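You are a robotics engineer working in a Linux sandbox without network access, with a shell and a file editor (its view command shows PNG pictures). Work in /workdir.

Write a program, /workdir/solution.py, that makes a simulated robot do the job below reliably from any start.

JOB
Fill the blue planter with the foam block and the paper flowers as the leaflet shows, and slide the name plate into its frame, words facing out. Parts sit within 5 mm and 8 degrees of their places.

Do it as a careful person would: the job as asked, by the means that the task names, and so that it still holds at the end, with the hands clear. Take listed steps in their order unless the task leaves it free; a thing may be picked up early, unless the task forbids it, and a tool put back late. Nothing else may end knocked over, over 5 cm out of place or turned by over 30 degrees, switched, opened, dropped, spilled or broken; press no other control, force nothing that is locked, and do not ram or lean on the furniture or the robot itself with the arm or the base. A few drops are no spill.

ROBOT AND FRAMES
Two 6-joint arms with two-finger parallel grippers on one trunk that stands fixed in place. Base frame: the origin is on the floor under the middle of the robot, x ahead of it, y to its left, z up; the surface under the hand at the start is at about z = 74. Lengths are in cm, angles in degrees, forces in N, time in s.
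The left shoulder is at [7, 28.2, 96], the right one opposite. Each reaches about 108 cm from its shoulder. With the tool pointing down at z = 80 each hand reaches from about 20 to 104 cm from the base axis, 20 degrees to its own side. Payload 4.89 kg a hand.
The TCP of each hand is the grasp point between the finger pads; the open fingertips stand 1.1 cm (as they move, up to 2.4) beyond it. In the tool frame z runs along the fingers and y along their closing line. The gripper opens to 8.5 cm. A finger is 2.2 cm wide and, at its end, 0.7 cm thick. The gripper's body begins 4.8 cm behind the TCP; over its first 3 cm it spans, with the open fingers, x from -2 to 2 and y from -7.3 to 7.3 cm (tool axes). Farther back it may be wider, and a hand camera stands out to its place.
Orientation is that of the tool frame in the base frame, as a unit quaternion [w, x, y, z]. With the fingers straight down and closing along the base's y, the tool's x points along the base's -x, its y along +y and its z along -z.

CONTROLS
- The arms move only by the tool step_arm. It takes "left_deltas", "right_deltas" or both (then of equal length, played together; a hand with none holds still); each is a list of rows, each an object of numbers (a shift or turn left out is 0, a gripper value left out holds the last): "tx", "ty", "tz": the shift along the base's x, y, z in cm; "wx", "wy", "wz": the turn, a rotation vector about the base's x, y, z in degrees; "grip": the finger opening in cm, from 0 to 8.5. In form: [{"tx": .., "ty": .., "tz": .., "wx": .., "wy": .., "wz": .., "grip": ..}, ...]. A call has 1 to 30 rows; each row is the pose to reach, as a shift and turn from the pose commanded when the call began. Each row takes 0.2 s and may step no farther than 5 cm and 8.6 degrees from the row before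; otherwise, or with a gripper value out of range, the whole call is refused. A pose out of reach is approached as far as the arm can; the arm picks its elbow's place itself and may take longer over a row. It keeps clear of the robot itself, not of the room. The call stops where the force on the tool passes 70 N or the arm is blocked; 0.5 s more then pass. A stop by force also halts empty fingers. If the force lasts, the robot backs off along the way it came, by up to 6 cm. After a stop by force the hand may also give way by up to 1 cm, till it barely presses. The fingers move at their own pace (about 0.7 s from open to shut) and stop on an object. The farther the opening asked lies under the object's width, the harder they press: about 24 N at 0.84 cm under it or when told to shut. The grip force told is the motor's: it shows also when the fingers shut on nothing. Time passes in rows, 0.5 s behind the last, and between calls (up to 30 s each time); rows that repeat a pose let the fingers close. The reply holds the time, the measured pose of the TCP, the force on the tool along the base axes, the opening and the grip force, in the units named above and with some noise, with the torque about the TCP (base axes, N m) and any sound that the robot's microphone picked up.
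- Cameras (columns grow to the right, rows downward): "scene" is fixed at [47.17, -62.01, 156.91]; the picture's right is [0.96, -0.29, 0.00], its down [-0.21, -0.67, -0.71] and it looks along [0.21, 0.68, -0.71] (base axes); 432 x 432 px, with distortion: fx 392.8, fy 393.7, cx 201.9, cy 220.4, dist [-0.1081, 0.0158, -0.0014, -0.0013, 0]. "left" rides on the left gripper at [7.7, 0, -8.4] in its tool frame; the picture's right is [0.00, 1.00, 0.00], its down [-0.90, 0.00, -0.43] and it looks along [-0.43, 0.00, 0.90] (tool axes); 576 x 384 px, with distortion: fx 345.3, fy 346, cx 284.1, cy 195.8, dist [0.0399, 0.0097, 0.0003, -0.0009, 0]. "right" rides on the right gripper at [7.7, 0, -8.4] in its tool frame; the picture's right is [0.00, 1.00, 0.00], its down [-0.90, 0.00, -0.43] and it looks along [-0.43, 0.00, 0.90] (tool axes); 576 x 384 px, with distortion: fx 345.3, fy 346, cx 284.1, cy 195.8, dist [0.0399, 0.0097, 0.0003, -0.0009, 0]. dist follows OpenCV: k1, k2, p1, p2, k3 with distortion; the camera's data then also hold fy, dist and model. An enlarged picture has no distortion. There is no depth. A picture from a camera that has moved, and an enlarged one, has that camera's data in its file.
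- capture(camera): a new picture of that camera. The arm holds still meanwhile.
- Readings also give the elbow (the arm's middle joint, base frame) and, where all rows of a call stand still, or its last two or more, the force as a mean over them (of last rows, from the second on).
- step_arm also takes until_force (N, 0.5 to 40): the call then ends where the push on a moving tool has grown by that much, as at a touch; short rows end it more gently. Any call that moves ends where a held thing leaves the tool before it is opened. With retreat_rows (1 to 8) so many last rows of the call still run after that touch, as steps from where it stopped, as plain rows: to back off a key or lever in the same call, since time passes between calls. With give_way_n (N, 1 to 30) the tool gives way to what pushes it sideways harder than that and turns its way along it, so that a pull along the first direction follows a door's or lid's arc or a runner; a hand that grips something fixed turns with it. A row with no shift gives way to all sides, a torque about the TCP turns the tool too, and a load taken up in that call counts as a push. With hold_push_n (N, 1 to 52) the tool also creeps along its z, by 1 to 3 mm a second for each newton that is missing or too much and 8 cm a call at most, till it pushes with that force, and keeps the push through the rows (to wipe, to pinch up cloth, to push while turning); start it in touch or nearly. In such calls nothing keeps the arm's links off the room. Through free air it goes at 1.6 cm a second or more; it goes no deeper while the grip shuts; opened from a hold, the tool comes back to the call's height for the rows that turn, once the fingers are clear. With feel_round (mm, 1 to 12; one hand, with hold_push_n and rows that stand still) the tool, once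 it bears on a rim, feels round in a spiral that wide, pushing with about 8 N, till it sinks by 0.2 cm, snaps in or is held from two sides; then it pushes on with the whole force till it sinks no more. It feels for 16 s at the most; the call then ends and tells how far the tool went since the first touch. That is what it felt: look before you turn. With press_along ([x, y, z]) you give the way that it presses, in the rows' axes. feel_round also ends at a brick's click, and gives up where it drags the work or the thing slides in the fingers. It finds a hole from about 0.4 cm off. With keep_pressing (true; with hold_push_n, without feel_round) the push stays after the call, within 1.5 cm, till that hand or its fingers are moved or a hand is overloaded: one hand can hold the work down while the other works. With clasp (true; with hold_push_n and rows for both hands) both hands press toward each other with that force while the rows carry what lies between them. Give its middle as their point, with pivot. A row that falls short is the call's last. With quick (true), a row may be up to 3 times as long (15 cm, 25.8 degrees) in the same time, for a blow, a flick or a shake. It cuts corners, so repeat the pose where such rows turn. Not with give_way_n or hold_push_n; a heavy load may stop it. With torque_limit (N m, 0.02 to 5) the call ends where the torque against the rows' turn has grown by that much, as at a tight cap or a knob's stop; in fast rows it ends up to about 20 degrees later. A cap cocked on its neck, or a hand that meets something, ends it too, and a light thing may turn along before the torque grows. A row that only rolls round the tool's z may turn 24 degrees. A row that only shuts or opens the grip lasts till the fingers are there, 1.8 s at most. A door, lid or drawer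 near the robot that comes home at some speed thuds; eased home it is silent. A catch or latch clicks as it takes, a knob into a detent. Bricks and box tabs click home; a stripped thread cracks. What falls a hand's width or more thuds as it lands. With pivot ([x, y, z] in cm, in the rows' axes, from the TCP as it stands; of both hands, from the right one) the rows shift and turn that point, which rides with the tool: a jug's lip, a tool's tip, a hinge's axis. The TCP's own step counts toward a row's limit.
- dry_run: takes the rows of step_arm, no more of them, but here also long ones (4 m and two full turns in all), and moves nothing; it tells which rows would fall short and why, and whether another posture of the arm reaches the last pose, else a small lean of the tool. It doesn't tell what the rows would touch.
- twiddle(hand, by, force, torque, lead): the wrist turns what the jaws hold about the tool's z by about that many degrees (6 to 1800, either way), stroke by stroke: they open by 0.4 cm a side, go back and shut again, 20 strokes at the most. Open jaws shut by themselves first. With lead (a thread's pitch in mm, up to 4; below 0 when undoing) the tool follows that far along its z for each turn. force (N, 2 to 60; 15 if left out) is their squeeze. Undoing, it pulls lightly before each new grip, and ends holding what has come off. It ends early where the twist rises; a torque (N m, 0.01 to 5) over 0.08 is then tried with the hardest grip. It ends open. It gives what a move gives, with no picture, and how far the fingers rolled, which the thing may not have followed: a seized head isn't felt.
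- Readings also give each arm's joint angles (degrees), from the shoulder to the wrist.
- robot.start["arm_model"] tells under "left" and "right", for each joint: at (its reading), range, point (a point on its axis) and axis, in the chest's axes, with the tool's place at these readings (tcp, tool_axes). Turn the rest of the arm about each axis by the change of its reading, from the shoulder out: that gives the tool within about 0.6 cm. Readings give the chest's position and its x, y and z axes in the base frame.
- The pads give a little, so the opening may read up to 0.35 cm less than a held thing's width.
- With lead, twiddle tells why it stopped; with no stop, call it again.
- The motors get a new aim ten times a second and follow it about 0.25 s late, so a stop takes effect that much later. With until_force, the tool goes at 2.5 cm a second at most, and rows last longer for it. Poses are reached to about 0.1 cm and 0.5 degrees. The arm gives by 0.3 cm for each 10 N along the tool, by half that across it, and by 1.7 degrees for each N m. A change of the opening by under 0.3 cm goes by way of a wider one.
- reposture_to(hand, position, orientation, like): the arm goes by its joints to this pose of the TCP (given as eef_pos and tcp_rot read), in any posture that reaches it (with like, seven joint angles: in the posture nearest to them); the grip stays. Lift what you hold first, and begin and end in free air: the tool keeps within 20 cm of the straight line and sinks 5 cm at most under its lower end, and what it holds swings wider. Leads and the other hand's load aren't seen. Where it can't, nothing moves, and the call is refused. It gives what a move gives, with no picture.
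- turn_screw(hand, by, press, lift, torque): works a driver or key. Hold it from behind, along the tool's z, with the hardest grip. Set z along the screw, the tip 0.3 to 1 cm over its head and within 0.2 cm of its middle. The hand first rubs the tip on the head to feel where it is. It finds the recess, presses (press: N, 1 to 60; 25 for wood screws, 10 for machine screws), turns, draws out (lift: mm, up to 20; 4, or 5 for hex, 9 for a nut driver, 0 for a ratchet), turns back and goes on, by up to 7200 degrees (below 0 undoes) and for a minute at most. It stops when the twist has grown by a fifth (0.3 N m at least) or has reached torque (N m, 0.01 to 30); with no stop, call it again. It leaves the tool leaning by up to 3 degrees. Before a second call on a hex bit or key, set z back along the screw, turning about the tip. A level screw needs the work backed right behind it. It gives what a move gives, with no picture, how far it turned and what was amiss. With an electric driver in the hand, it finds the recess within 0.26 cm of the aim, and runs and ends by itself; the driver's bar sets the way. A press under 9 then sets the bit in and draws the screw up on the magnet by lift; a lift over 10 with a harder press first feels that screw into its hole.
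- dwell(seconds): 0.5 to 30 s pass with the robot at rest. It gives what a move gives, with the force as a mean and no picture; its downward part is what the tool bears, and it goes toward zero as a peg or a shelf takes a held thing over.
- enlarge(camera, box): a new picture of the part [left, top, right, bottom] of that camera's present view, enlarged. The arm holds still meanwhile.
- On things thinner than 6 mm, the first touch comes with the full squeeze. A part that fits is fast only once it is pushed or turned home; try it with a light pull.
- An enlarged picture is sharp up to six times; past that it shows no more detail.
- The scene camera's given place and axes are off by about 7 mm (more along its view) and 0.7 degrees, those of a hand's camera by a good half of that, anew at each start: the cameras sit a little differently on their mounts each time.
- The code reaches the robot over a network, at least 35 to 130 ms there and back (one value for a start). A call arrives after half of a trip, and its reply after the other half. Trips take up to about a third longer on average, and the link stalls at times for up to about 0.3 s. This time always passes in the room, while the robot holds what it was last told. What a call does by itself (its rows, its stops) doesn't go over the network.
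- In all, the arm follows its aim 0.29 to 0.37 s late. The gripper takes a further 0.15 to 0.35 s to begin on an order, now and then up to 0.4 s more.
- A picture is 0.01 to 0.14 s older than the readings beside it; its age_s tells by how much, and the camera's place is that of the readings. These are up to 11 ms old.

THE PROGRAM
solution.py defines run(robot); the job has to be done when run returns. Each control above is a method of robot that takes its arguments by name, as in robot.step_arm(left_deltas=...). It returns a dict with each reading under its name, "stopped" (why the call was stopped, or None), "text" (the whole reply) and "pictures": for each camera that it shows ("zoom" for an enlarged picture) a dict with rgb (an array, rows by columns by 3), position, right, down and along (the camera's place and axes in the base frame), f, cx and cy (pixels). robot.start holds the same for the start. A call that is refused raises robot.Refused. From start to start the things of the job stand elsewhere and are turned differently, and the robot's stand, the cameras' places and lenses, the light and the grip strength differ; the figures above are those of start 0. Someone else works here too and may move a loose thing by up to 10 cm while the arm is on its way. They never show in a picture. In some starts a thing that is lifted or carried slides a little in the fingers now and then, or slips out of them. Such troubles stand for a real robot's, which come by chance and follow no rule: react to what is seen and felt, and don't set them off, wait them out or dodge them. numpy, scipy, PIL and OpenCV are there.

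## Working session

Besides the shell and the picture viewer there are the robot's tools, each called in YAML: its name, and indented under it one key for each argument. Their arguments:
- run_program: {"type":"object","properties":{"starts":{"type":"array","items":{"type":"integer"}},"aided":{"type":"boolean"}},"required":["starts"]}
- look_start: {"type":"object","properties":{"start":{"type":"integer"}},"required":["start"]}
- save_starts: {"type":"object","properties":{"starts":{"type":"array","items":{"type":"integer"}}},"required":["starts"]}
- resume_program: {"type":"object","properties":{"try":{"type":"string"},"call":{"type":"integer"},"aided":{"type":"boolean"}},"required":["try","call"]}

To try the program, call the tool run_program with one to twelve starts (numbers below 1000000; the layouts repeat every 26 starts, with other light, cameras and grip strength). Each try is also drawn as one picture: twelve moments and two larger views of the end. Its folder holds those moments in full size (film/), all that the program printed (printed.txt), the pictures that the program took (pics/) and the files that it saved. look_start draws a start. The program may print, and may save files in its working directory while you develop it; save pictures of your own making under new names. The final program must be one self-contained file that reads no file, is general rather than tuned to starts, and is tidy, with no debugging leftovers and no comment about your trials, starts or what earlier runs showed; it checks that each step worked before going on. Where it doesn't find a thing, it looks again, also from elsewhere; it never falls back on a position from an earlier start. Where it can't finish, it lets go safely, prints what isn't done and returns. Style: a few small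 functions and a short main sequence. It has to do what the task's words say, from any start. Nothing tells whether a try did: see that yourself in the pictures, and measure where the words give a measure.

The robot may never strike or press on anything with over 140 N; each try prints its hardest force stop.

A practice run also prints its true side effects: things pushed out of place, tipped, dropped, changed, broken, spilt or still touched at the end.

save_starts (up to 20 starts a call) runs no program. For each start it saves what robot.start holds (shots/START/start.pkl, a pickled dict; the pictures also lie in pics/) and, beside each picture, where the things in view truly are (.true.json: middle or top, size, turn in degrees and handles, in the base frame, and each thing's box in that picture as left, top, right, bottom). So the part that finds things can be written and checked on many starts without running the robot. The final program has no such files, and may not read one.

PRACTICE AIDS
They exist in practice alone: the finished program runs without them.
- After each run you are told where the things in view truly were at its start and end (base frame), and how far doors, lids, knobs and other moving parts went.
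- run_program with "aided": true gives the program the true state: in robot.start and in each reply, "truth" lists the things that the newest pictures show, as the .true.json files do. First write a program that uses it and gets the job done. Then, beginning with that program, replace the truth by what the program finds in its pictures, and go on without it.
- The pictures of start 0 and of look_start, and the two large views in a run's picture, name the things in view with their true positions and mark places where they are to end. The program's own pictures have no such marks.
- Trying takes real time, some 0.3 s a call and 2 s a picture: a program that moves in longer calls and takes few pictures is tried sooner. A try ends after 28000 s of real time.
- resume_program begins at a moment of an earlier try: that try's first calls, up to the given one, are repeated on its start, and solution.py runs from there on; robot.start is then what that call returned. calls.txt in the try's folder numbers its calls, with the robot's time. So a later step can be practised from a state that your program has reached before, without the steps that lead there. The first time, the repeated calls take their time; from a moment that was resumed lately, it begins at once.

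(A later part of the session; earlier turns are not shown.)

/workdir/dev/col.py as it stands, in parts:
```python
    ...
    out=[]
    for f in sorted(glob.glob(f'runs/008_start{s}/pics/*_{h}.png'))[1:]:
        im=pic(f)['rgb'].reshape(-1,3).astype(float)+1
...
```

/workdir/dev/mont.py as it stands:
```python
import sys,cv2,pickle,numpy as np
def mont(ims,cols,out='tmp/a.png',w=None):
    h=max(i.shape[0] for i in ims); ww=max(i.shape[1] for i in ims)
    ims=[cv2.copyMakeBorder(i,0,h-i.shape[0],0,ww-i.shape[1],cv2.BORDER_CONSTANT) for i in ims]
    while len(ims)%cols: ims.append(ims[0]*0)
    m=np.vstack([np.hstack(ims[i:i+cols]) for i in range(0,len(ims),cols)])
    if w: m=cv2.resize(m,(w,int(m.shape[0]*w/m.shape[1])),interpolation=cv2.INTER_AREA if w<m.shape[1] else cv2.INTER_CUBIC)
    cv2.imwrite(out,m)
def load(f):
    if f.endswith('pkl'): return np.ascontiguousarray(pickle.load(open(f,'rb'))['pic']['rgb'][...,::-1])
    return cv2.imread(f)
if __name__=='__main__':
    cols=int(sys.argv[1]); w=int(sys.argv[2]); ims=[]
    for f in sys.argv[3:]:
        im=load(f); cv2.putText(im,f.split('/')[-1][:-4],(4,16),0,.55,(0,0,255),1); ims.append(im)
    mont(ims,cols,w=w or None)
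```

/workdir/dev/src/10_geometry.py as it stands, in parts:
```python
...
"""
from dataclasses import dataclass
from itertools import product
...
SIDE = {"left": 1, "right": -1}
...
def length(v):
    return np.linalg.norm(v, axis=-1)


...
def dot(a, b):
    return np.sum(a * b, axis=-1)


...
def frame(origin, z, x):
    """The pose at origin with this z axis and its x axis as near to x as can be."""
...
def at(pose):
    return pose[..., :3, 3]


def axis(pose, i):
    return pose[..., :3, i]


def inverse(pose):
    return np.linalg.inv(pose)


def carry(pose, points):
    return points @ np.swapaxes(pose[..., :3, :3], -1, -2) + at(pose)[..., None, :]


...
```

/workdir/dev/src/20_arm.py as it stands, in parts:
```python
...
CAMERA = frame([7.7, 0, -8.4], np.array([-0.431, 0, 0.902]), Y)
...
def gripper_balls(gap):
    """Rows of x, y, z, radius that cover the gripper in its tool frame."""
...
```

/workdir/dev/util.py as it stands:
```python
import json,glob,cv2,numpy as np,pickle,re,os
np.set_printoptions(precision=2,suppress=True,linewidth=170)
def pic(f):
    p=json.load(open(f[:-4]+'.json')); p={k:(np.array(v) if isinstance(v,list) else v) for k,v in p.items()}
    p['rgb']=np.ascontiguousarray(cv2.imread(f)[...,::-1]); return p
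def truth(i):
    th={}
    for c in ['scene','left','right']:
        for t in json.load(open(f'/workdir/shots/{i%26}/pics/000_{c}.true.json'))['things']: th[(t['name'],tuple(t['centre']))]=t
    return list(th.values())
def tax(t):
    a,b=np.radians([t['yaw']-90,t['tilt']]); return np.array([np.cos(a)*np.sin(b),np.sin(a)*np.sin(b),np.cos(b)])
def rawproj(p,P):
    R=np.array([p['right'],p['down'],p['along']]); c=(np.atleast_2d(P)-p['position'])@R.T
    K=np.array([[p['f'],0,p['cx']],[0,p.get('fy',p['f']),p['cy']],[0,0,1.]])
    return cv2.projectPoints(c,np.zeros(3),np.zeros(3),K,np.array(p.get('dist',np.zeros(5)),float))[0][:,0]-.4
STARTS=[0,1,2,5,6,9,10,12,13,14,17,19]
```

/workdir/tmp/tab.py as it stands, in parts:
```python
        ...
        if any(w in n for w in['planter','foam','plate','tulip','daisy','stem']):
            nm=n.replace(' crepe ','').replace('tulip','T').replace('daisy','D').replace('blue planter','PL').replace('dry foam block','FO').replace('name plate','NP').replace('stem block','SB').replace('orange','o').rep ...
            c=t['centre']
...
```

View /workdir/tmp/a.png

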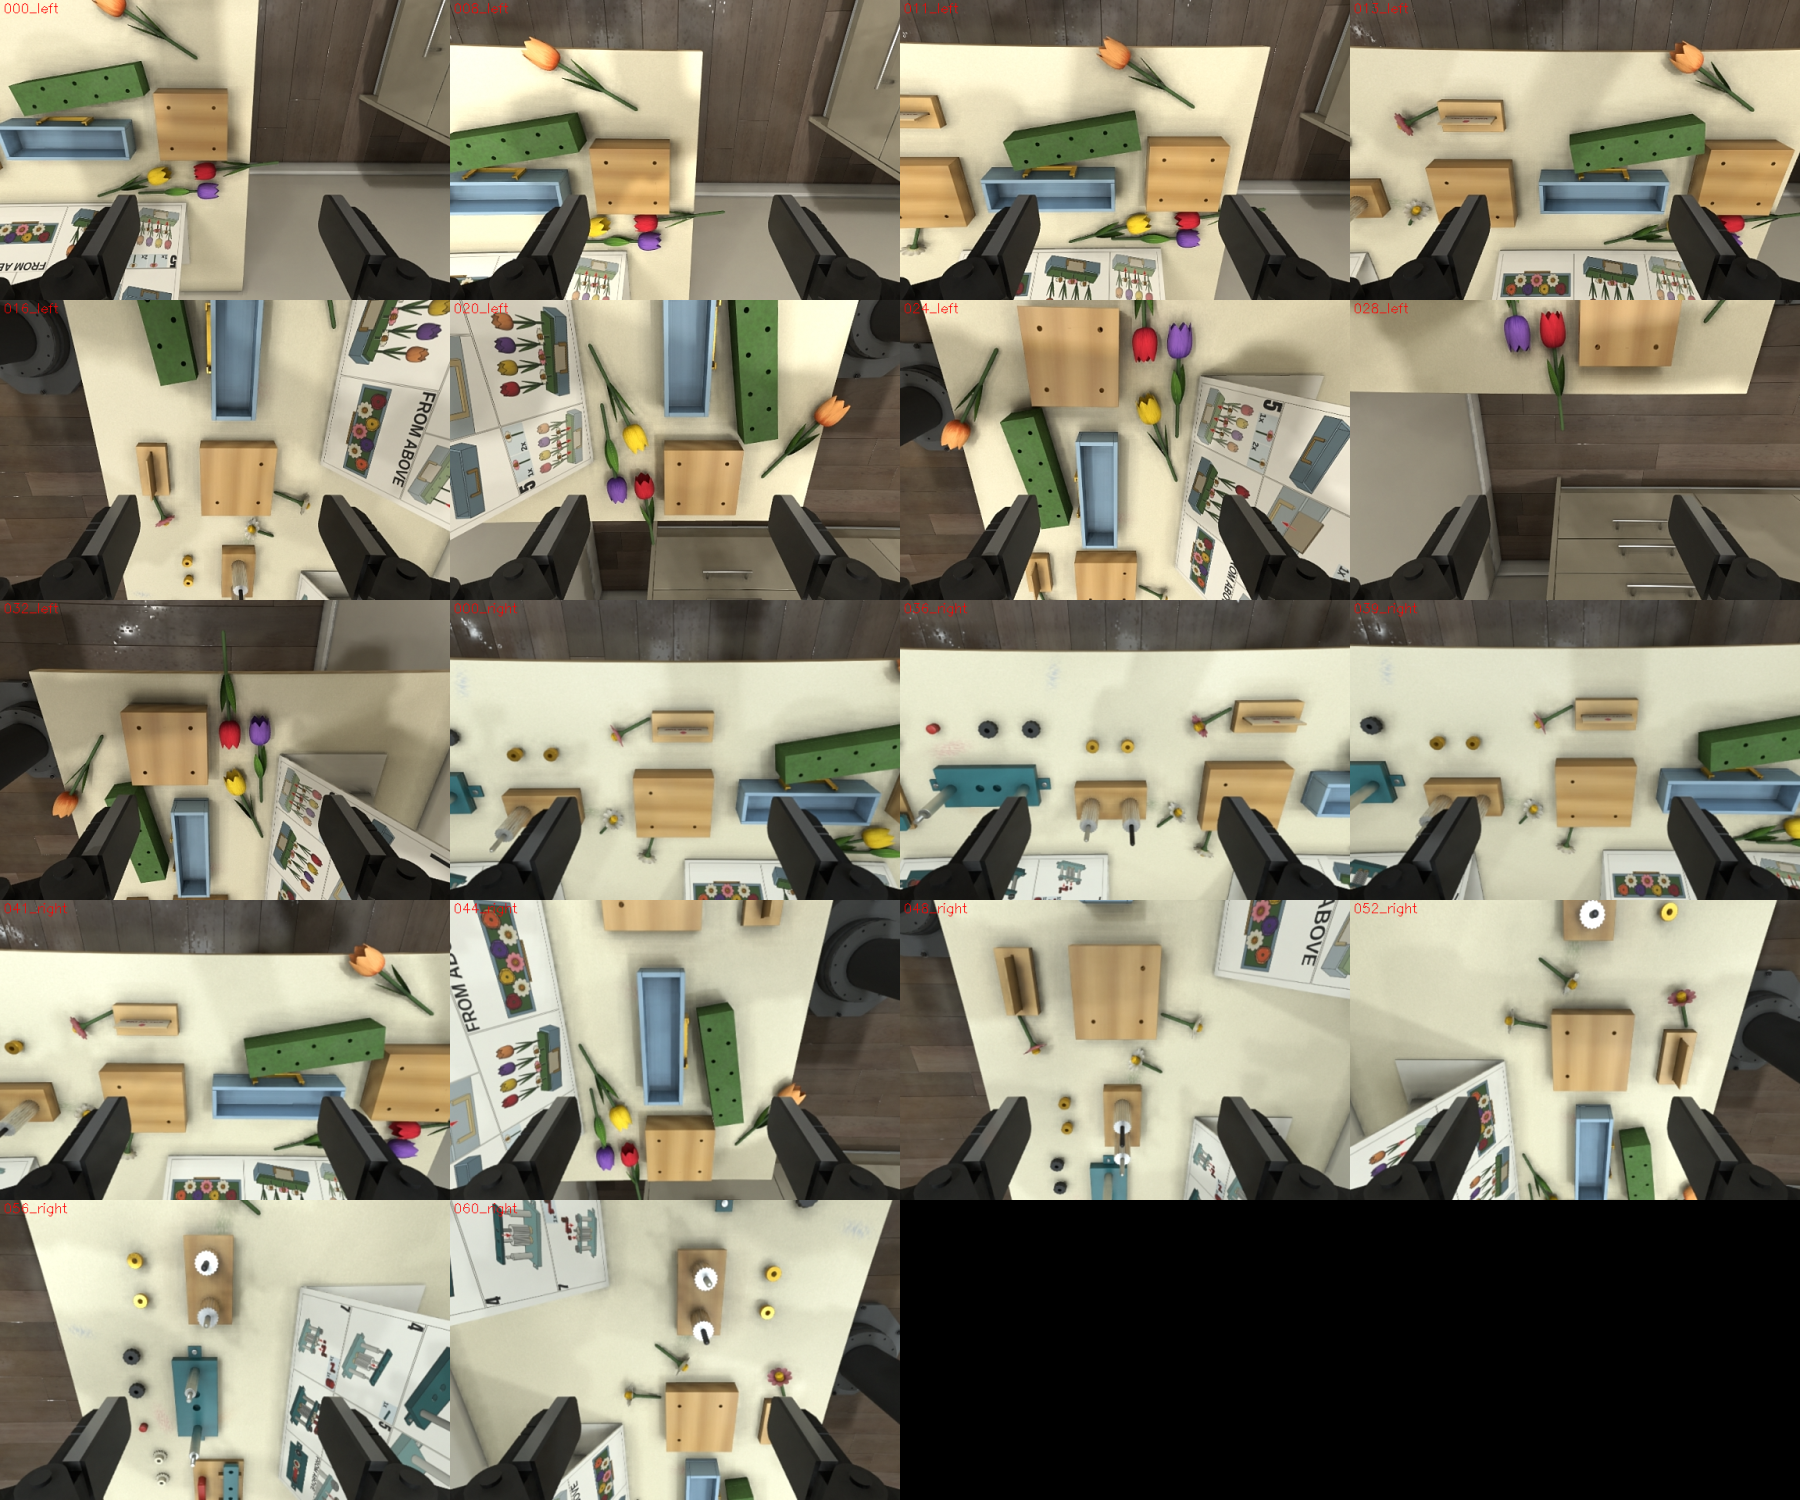

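```bash
cd /workdir && cat > dev/col2.py <<'E'
import sys; sys.path.insert(0,'dev')
from util import *
def chroma(rgb):
    l=np.log(rgb.astype('f4')+6); return np.stack([l[...,0]-l[...,1],l[...,2]-l[...,1]],-1)
S={}
def add(k,v): S.setdefault(k,[]).append(v)
for s in STARTS:
    T=truth(s)
    for h in('left','right'):
        P=[pic(f) for f in sorted(glob.glob(f'runs/008_start{s}/pics/*_{h}.png'))]
        a=np.concatenate([p['rgb'][::4,::4].reshape(-1,3) for p in P]); c=chroma(a)
        ok=(a.min(1)>120)&(a.max(1)<245)&(abs(c[:,0]-.06)<.15)&(abs(c[:,1]+.18)<.15)
        w=np.median(c[ok],0); g=np.exp(-np.array([w[0],0,w[1]]))
        for p in P:
            im=cv2.GaussianBlur(p['rgb'].astype('f4'),(0,0),.7)*g.astype('f4')
            hsv=cv2.cvtColor(im,cv2.COLOR_RGB2HSV)
            for t in T:
                n=t['name']; c=np.array(t['centre']); pts=None; r=np.random.randn(12,3)
                if 'tulip' in n: L=[(n.split()[0],c+6.8*tax(t)+.45*r),('stem',c-np.outer(np.linspace(4,8,6),tax(t)))]
                elif 'daisy' in n: L=[('knob',c+3.0*tax(t)+.12*r)]+([('pink',c+2.6*tax(t)+1.4*(lambda v:v/np.linalg.norm(v,axis=1)[:,None])(np.cross(r,tax(t))))] if 'pink' in n else [])
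                elif 'foam' in n: L=[('foam',c+r*.8)]
                elif 'planter' in n: L=[('blue',c+r*.8)]
                elif 'stem block' in n: L=[('wood',c+r*[2.5,2.5,.3])]
                elif 'bush' in n: L=[('brass',c+r*.3)]
                else: continue
                for k,pts in L:
                    uv=rawproj(p,pts).round().astype(int); uv=uv[(uv[:,0]>0)&(uv[:,0]<575)&(uv[:,1]>0)&(uv[:,1]<240)]
                    add(k,hsv[uv[:,1],uv[:,0]])
            add('all',hsv[:240:12,::12].reshape(-1,3))
cols=dict(all=(190,190,190),wood=(40,90,140),red=(0,0,255),yellow=(0,210,220),purple=(200,0,140),orange=(0,130,255),stem=(0,90,0),foam=(0,220,0),blue=(255,120,0),knob=(0,0,0),pink=(200,130,255),brass=(130,130,0))
im=np.full((1000,1500,3),255,'u1')
for k in cols:
    v=np.concatenate(S[k]); print(k,len(v),*[np.percentile(x,[10,25,50,75,90]) for x in((v[:,0]+40)%360-40,v[:,1],v[:,2])])
    for hh,ss,vv in v[np.random.permutation(len(v))[:(60000 if k=='all' else 1500)]]:
        cv2.circle(im,(int(((hh+40)%360)*4+30),int(980-ss*950)),0 if k=='all' else 1,cols[k],-1)
for hh in range(-40,320,20): cv2.putText(im,str(hh),((hh+40)*4+22,996),0,.4,0); cv2.line(im,((hh+40)*4+30,0),((hh+40)*4+30,980),(220,220,220))
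for ss in range(11): cv2.putText(im,str(ss/10),(0,984-ss*95),0,.4,0); cv2.line(im,(30,980-ss*95),(1500,980-ss*95),(220,220,220))
cv2.imwrite('tmp/a.png',im)
E
python3 dev/col2.py
```

```text
all 207360 [  5.86  26.11  44.75 162.03 231.8 ] [0.01 0.02 0.06 0.15 0.35] [ 55.98  79.54 135.87 174.45 201.02]
wood 1578 [30.14 31.23 32.33 33.43 34.35] [0.31 0.34 0.38 0.41 0.44] [128.4  141.44 153.79 170.4  187.63]
red 702 [ -8.14  -7.72  -7.16  55.49 112.47] [0.01 0.07 0.78 0.79 0.8 ] [100.35 127.07 152.88 170.73 191.03]
yellow 886 [32.72 46.32 50.16 51.68 75.34] [0.02 0.08 0.73 0.77 0.8 ] [ 74.72 124.26 163.39 194.71 217.31]
purple 699 [ 55.59 260.33 261.   261.68 262.27] [0.4  0.56 0.57 0.58 0.59] [107.83 135.15 154.21 185.2  208.34]
orange 775 [23.51 25.42 26.55 28.04 37.23] [0.33 0.48 0.53 0.55 0.59] [126.73 162.34 186.74 219.14 241.4 ]
stem 1507 [ 38.53  74.57 100.15 107.27 113.47] [0.03 0.12 0.26 0.31 0.64] [ 53.82  68.8   89.94 124.83 168.56]
foam 1274 [107.76 109.25 110.58 111.94 113.08] [0.33 0.34 0.36 0.37 0.38] [ 74.95  85.78  98.56 109.06 125.07]
blue 980 [215.19 215.61 216.02 216.48 216.8 ] [0.36 0.38 0.39 0.39 0.4 ] [115.21 134.85 150.11 169.87 187.84]
knob 2094 [33.72 42.19 44.33 45.32 46.06] [0.12 0.35 0.69 0.79 0.82] [ 90.34 107.79 134.92 160.46 184.73]
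pink 816 [-21.62 -17.15  -6.57  29.42  42.67] [0.06 0.23 0.34 0.42 0.68] [ 81.22 100.47 122.39 146.55 166.8 ]
brass 841 [38.91 41.02 42.06 43.81 48.01] [0.36 0.59 0.68 0.74 0.82] [ 80.85 108.44 128.81 161.34 214.5 ]
```

View /workdir/tmp/a.png

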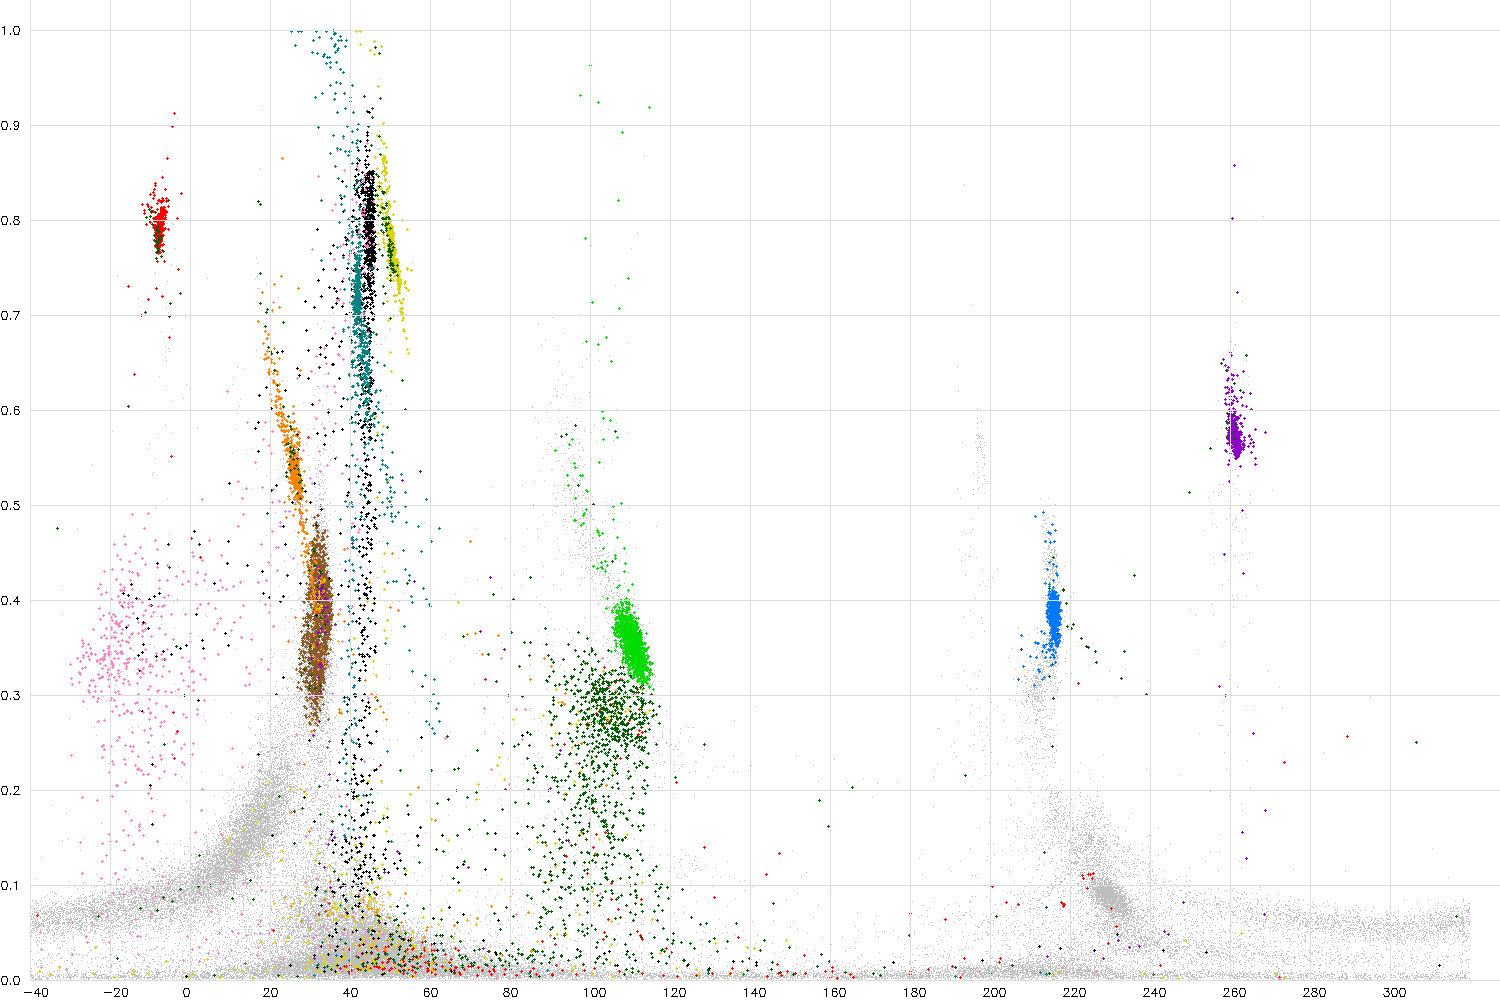

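```bash
cd /workdir && sed -i 's/^from dataclasses import dataclass$/from dataclasses import dataclass\nfrom functools import cached_property/' dev/src/10_geometry.py && cat > dev/src/30_pictures.py <<'E'
# ---------------------------------------------------------------- pictures

# Hue from, hue to, saturation from, saturation to, with the table top balanced to white.
COLOURS = {
    "paper": (195, 290, 0.055, 0.24), "table": (10, 100, 0.0, 0.15),
    "wood": (22, 39, 0.2, 0.6), "green": (78, 135, 0.17, 1), "blue": (207, 224, 0.3, 0.6),
    "pink": (322, 368, 0.2, 0.55), "red": (342, 368, 0.55, 1), "orange": (12, 29.5, 0.47, 1),
    "gold": (37, 47.5, 0.52, 1), "yellow": (47.5, 60, 0.52, 1), "purple": (248, 280, 0.4, 1),
}
LABEL = {name: i for i, name in enumerate(["unseen", "other", *COLOURS])}


class Camera:
    """What is learnt about a hand's camera: its colour balance and its seat on the mount."""

    def __init__(self):
        self.gains = None
        self.seat = np.eye(4)

    def balance(self, pictures):
        """Takes the commonest tint of the light pixels for the table's."""
        rgb = np.concatenate([p.rgb[::4, ::4].reshape(-1, 3) for p in pictures]).astype(float)
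        rgb = rgb[(rgb.min(1) > 110) & (rgb.max(1) < 245)]
        tint = np.log(rgb[:, 1:2] / rgb)
        centre = np.median(tint, 0)
        for reach in (0.2, 0.1, 0.06, 0.04, 0.04):
            centre = np.median(tint[length(tint - centre) < reach], 0)
        self.gains = np.exp(centre).astype(np.float32)


class Picture:
    """A picture without distortion. Pixels that the given balls hide count as unseen."""

    def __init__(self, data, camera, balls):
        self.camera, self.mount = camera, frame(data["position"], np.array(data["along"]), data["right"])
        self.lens = np.array([[data["f"], 0, data["cx"] - 0.5],
                              [0, data.get("fy", data["f"]), data["cy"] - 0.5], [0, 0, 1]])
        dist = np.array(data.get("dist", np.zeros(5)), float)
        self.rgb = cv2.undistort(np.ascontiguousarray(data["rgb"]), self.lens, dist)
        self.seen = cv2.undistort(np.full(self.rgb.shape[:2], 255, np.uint8), self.lens, dist)
        for ball in balls:
            if dot(ball[:3] - self.eye, axis(self.pose, 2)) > 2 * ball[3]:
                centre = np.clip(self.pixels(ball[:3]), -1e4, 1e4).astype(int).tolist()
                cv2.circle(self.seen, centre, int(ball[3] * self.scale(ball[:3])), 0, -1)

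    @property
    def pose(self):
        return self.mount @ self.camera.seat

    @property
    def eye(self):
        return at(self.pose)

    def scale(self, points):
        """Pixels per cm at the points."""
        return self.lens[0, 0] / np.maximum(dot(points - self.eye, axis(self.pose, 2)), 0.1)

    def pixels(self, points):
        image = (points - self.eye) @ self.pose[:3, :3] @ self.lens.T
        return image[..., :2] / np.maximum(image[..., 2:], 0.1)

    @cached_property
    def colours(self):
        return cv2.GaussianBlur(self.rgb * self.camera.gains, (0, 0), 0.7)

    @cached_property
    def labels(self):
        hue, saturation, value = cv2.split(cv2.cvtColor(self.colours, cv2.COLOR_RGB2HSV))
        labels = np.full(hue.shape, LABEL["other"], np.uint8)
        labels[saturation < 0.04] = LABEL["table"]
        for name, (first, last, weakest, strongest) in COLOURS.items():
            labels[((hue - first) % 360 < last - first) & (saturation >= weakest)
                   & (saturation <= strongest)] = LABEL[name]
        labels[(self.rgb.max(2) > 250) & (saturation < 0.25)] = LABEL["table"]
        dim = value < np.where(labels == LABEL["green"], 15, np.where(saturation < 0.45, 65, 35))
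        labels[dim] = LABEL["other"]
        return np.where(self.seen == 255, labels, LABEL["unseen"]).astype(np.uint8)

    def label_at(self, points):
        column, row = np.moveaxis(self.pixels(points), -1, 0)
        return ndimage.map_coordinates(self.labels, [row, column], order=0)

    def flatten(self, image, plane, shape, step, smooth=False):
        """The image laid on the plane's x and y axes, with one cell for each step."""
        spans = np.stack([step * axis(plane, 1), step * axis(plane, 0), at(plane) - self.eye], 1)
        warp = self.lens @ self.pose[:3, :3].T @ spans
        flags = cv2.WARP_INVERSE_MAP | (cv2.INTER_LINEAR if smooth else cv2.INTER_NEAREST)
        return cv2.warpPerspective(image, warp, shape[::-1], flags=flags)
E
cat > dev/build.sh <<'E'
#!/bin/bash
cd /workdir; python3 - "$@" <<'P'
import glob,sys
parts=[open(f).read().strip('\n') for f in sorted(glob.glob('dev/src/*.py'))+sys.argv[2:]]
open(sys.argv[1],'w').write('\n\n\n'.join(parts)+'\n')
P
E
chmod +x dev/build.sh
cat > dev/off.py <<'E'
import sys,glob; sys.path.insert(0,'/workdir/dev')
for f in sorted(glob.glob('/workdir/dev/src/*.py')): exec(compile(open(f).read(),f,'exec'))
from util import *
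from mont import mont
import time
def load(run,cams=None,files=None):
    cams=cams or {h:Camera() for h in SIDE}; P=[]
    for f in files or sorted(glob.glob(f'{run}/pics/*.png')):
        h=f[:-4].split('_')[-1]
        if h not in SIDE or '/000_' in f: continue
        d=pic(f); T=frame(d['position'],d['along'],d['right'])@inverse(CAMERA); b=gripper_balls(8.5); b[:,:3]=carry(T,b[:,:3])
        p=Picture(d,cams[h],b); p.hand=h; p.name=f; P.append(p)
    for h in SIDE:
        if cams[h].gains is None: cams[h].balance([p for p in P if p.hand==h])
    return P,cams
PAL=np.array([(0,0,0),(90,90,90),(255,255,170),(255,255,255),(40,90,140),(0,170,0),(255,120,0),(200,130,255),(0,0,255),(0,130,255),(0,150,170),(0,255,255),(200,0,140)],'u1')
E
cat > tmp/t.py <<'E'
exec(open('/workdir/dev/off.py').read())
ims=[]
for s,ks in((0,(1,4,8)),(13,(2,3,13)),(19,(1,12,14)),(5,(7,9,10))):
    P,c=load(f'runs/008_start{s}'); print(s,[c[h].gains for h in c])
    for k in ks: ims+=[P[k].rgb[...,::-1],PAL[P[k].labels]]
mont(ims,6,w=2000)
E
python3 tmp/t.py
```

```text
0 [array([0.95, 1.  , 1.19], dtype=float32), array([1.  , 1.  , 1.14], dtype=float32)]
13 [array([0.93, 1.  , 1.21], dtype=float32), array([0.99, 1.  , 1.15], dtype=float32)]
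19 [array([0.95, 1.  , 1.23], dtype=float32), array([0.94, 1.  , 1.25], dtype=float32)]
5 [array([0.97, 1.  , 1.15], dtype=float32), array([0.95, 1.  , 1.17], dtype=float32)]
```

View /workdir/tmp/a.png

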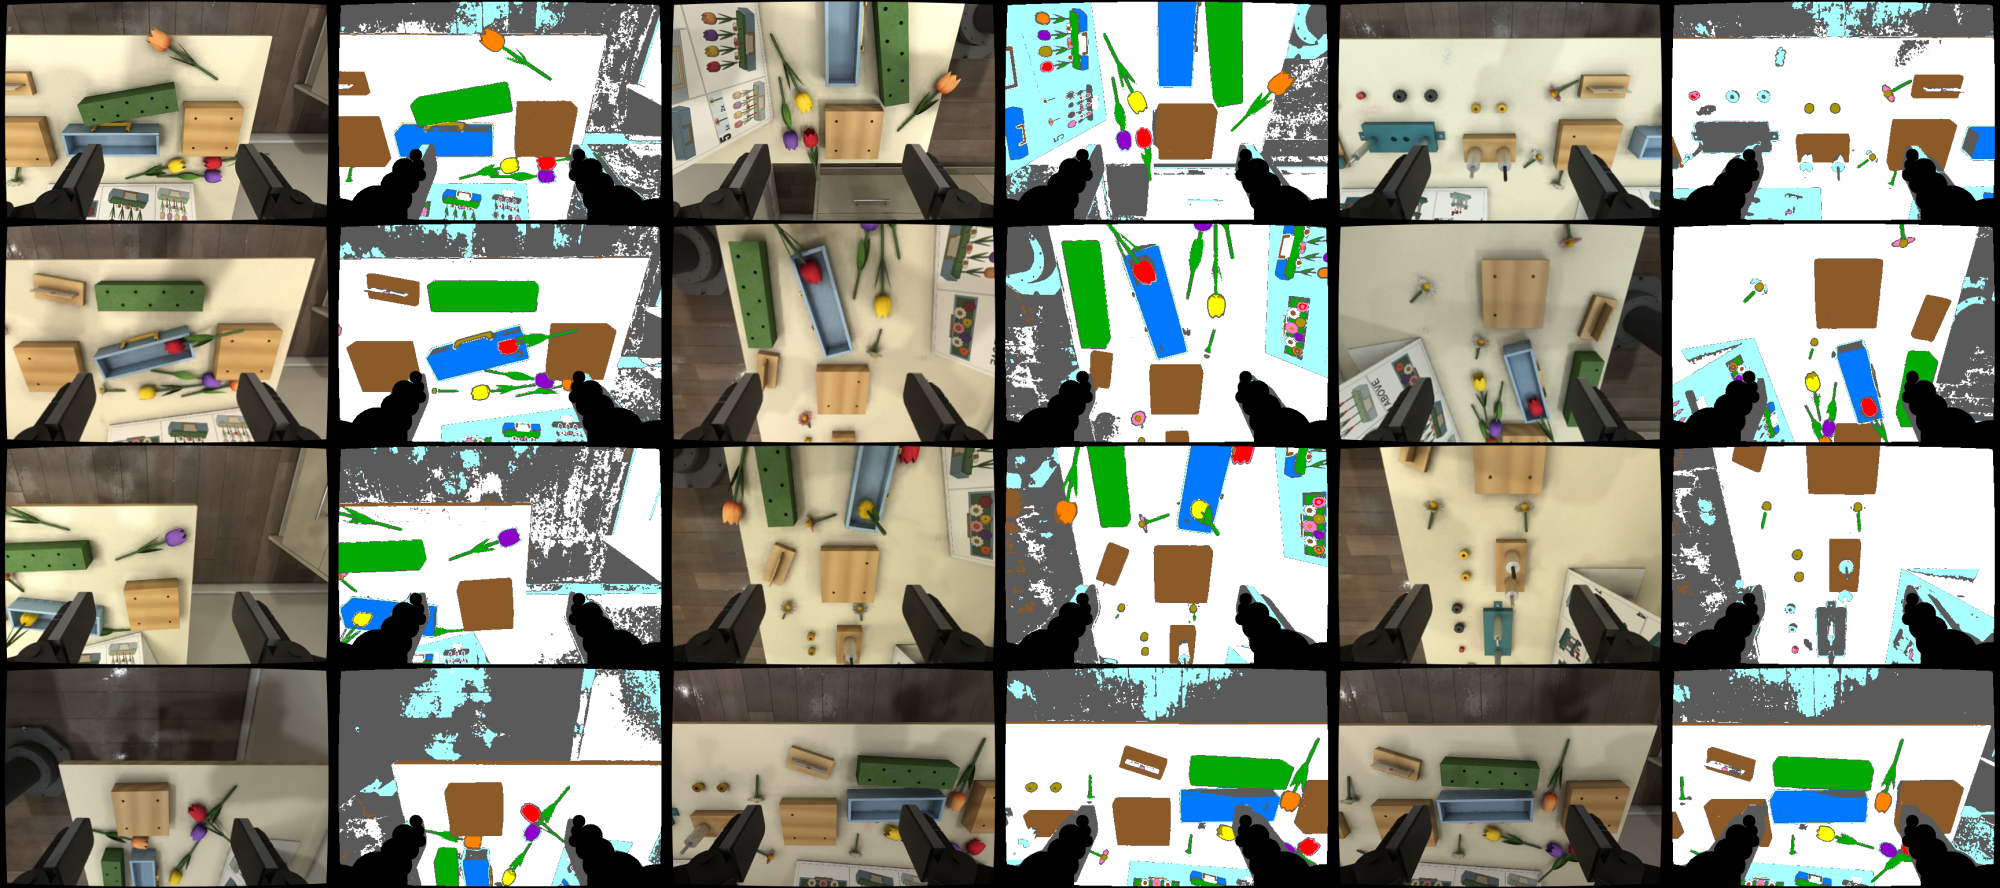

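```bash
cd /workdir && cat > tmp/t.py <<'E'
exec(open('/workdir/dev/off.py').read())
ims=[]
for s in (0,13,19):
    P,c=load(f'runs/008_start{s}')
    R=[t for t in truth(s) if 'roller' in t['name']]; print(R[:2])
    T=np.array(R[0]['centre']) if R else np.array([80,-50,80.])
    n=0
    for p in P:
        u,v=p.pixels(T).astype(int)
        if 60<u<516 and 60<v<324 and p.seen[v,u]==255 and n<4:
            n+=1; ims+=[cv2.resize(a[v-60:v+60,u-60:u+60],None,fx=2,fy=2,interpolation=cv2.INTER_NEAREST) for a in (p.rgb[...,::-1],PAL[p.labels])]
mont(ims,8)
E
python3 tmp/t.py; ls runs/004_start0 runs/006_start0 runs/007_start0
```

```text
[{'name': 'black shafted roller', 'centre': [75.8, -40.5, 80.8], 'size': [2.9, 2.9, 12.1], 'yaw': -90.0, 'tilt': 0, 'foot_top_z': [74.8, 86.9]}]
[{'name': 'black shafted roller', 'centre': [75.8, -50.5, 80.8], 'size': [2.9, 2.9, 12.1], 'yaw': -90.0, 'tilt': 0, 'foot_top_z': [74.8, 86.9], 'box': [115, 253, 157, 293]}]
[]
runs/004_start0:
block_top.pkl
calls.txt
daisy_obl.pkl
daisy_top.pkl
film
film.png
foam_top.pkl
frame_obl.pkl
frame_top.pkl
pics
planter_top.pkl
plate_obl.pkl
plate_top.pkl
printed.txt
solution.py
tulip_obl.pkl
tulip_obl2.pkl
tulip_top.pkl

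runs/006_start0:
calls.txt
d_a.pkl
d_b.pkl
d_c.pkl
d_d.pkl
d_e.pkl
d_f.pkl
d_g.pkl
film
film.png
pics
pl.pkl
printed.txt
solution.py
t_head.pkl
t_leaf.pkl
t_low.pkl
tl_head.pkl
tl_leaf.pkl
tl_low.pkl
tr_head.pkl
tr_leaf.pkl
tr_low.pkl

runs/007_start0:
calls.txt
d_a.pkl
d_b.pkl
d_c.pkl
d_d.pkl
d_e.pkl
d_f.pkl
d_g.pkl
d_h.pkl
d_i.pkl
d_j.pkl
film
film.png
pics
printed.txt
solution.py
t_a.pkl
t_b.pkl
t_c.pkl
t_d.pkl
t_e.pkl
t_f.pkl
t_g.pkl
t_h.pkl
t_i.pkl
t_j.pkl
```

View /workdir/tmp/a.png

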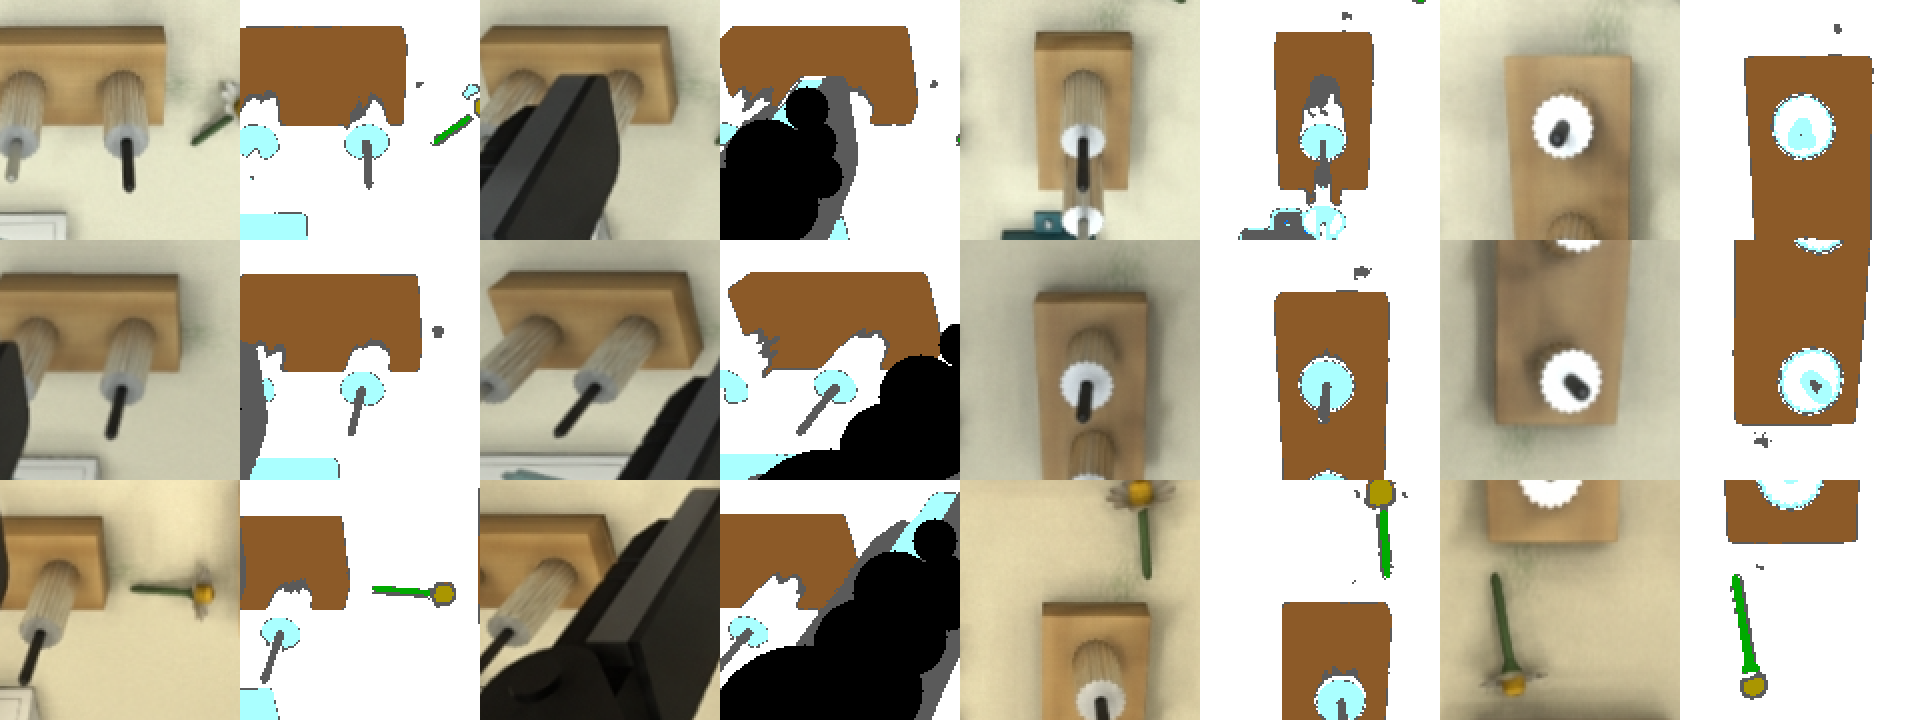

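```bash
cd /workdir && python3 dev/mont.py 3 1728 runs/004_start0/{plate_obl,plate_top,frame_obl,frame_top,planter_top,daisy_obl}.pkl runs/007_start0/{t_d,t_f,t_h}.pkl
```

```text
(no output)
```

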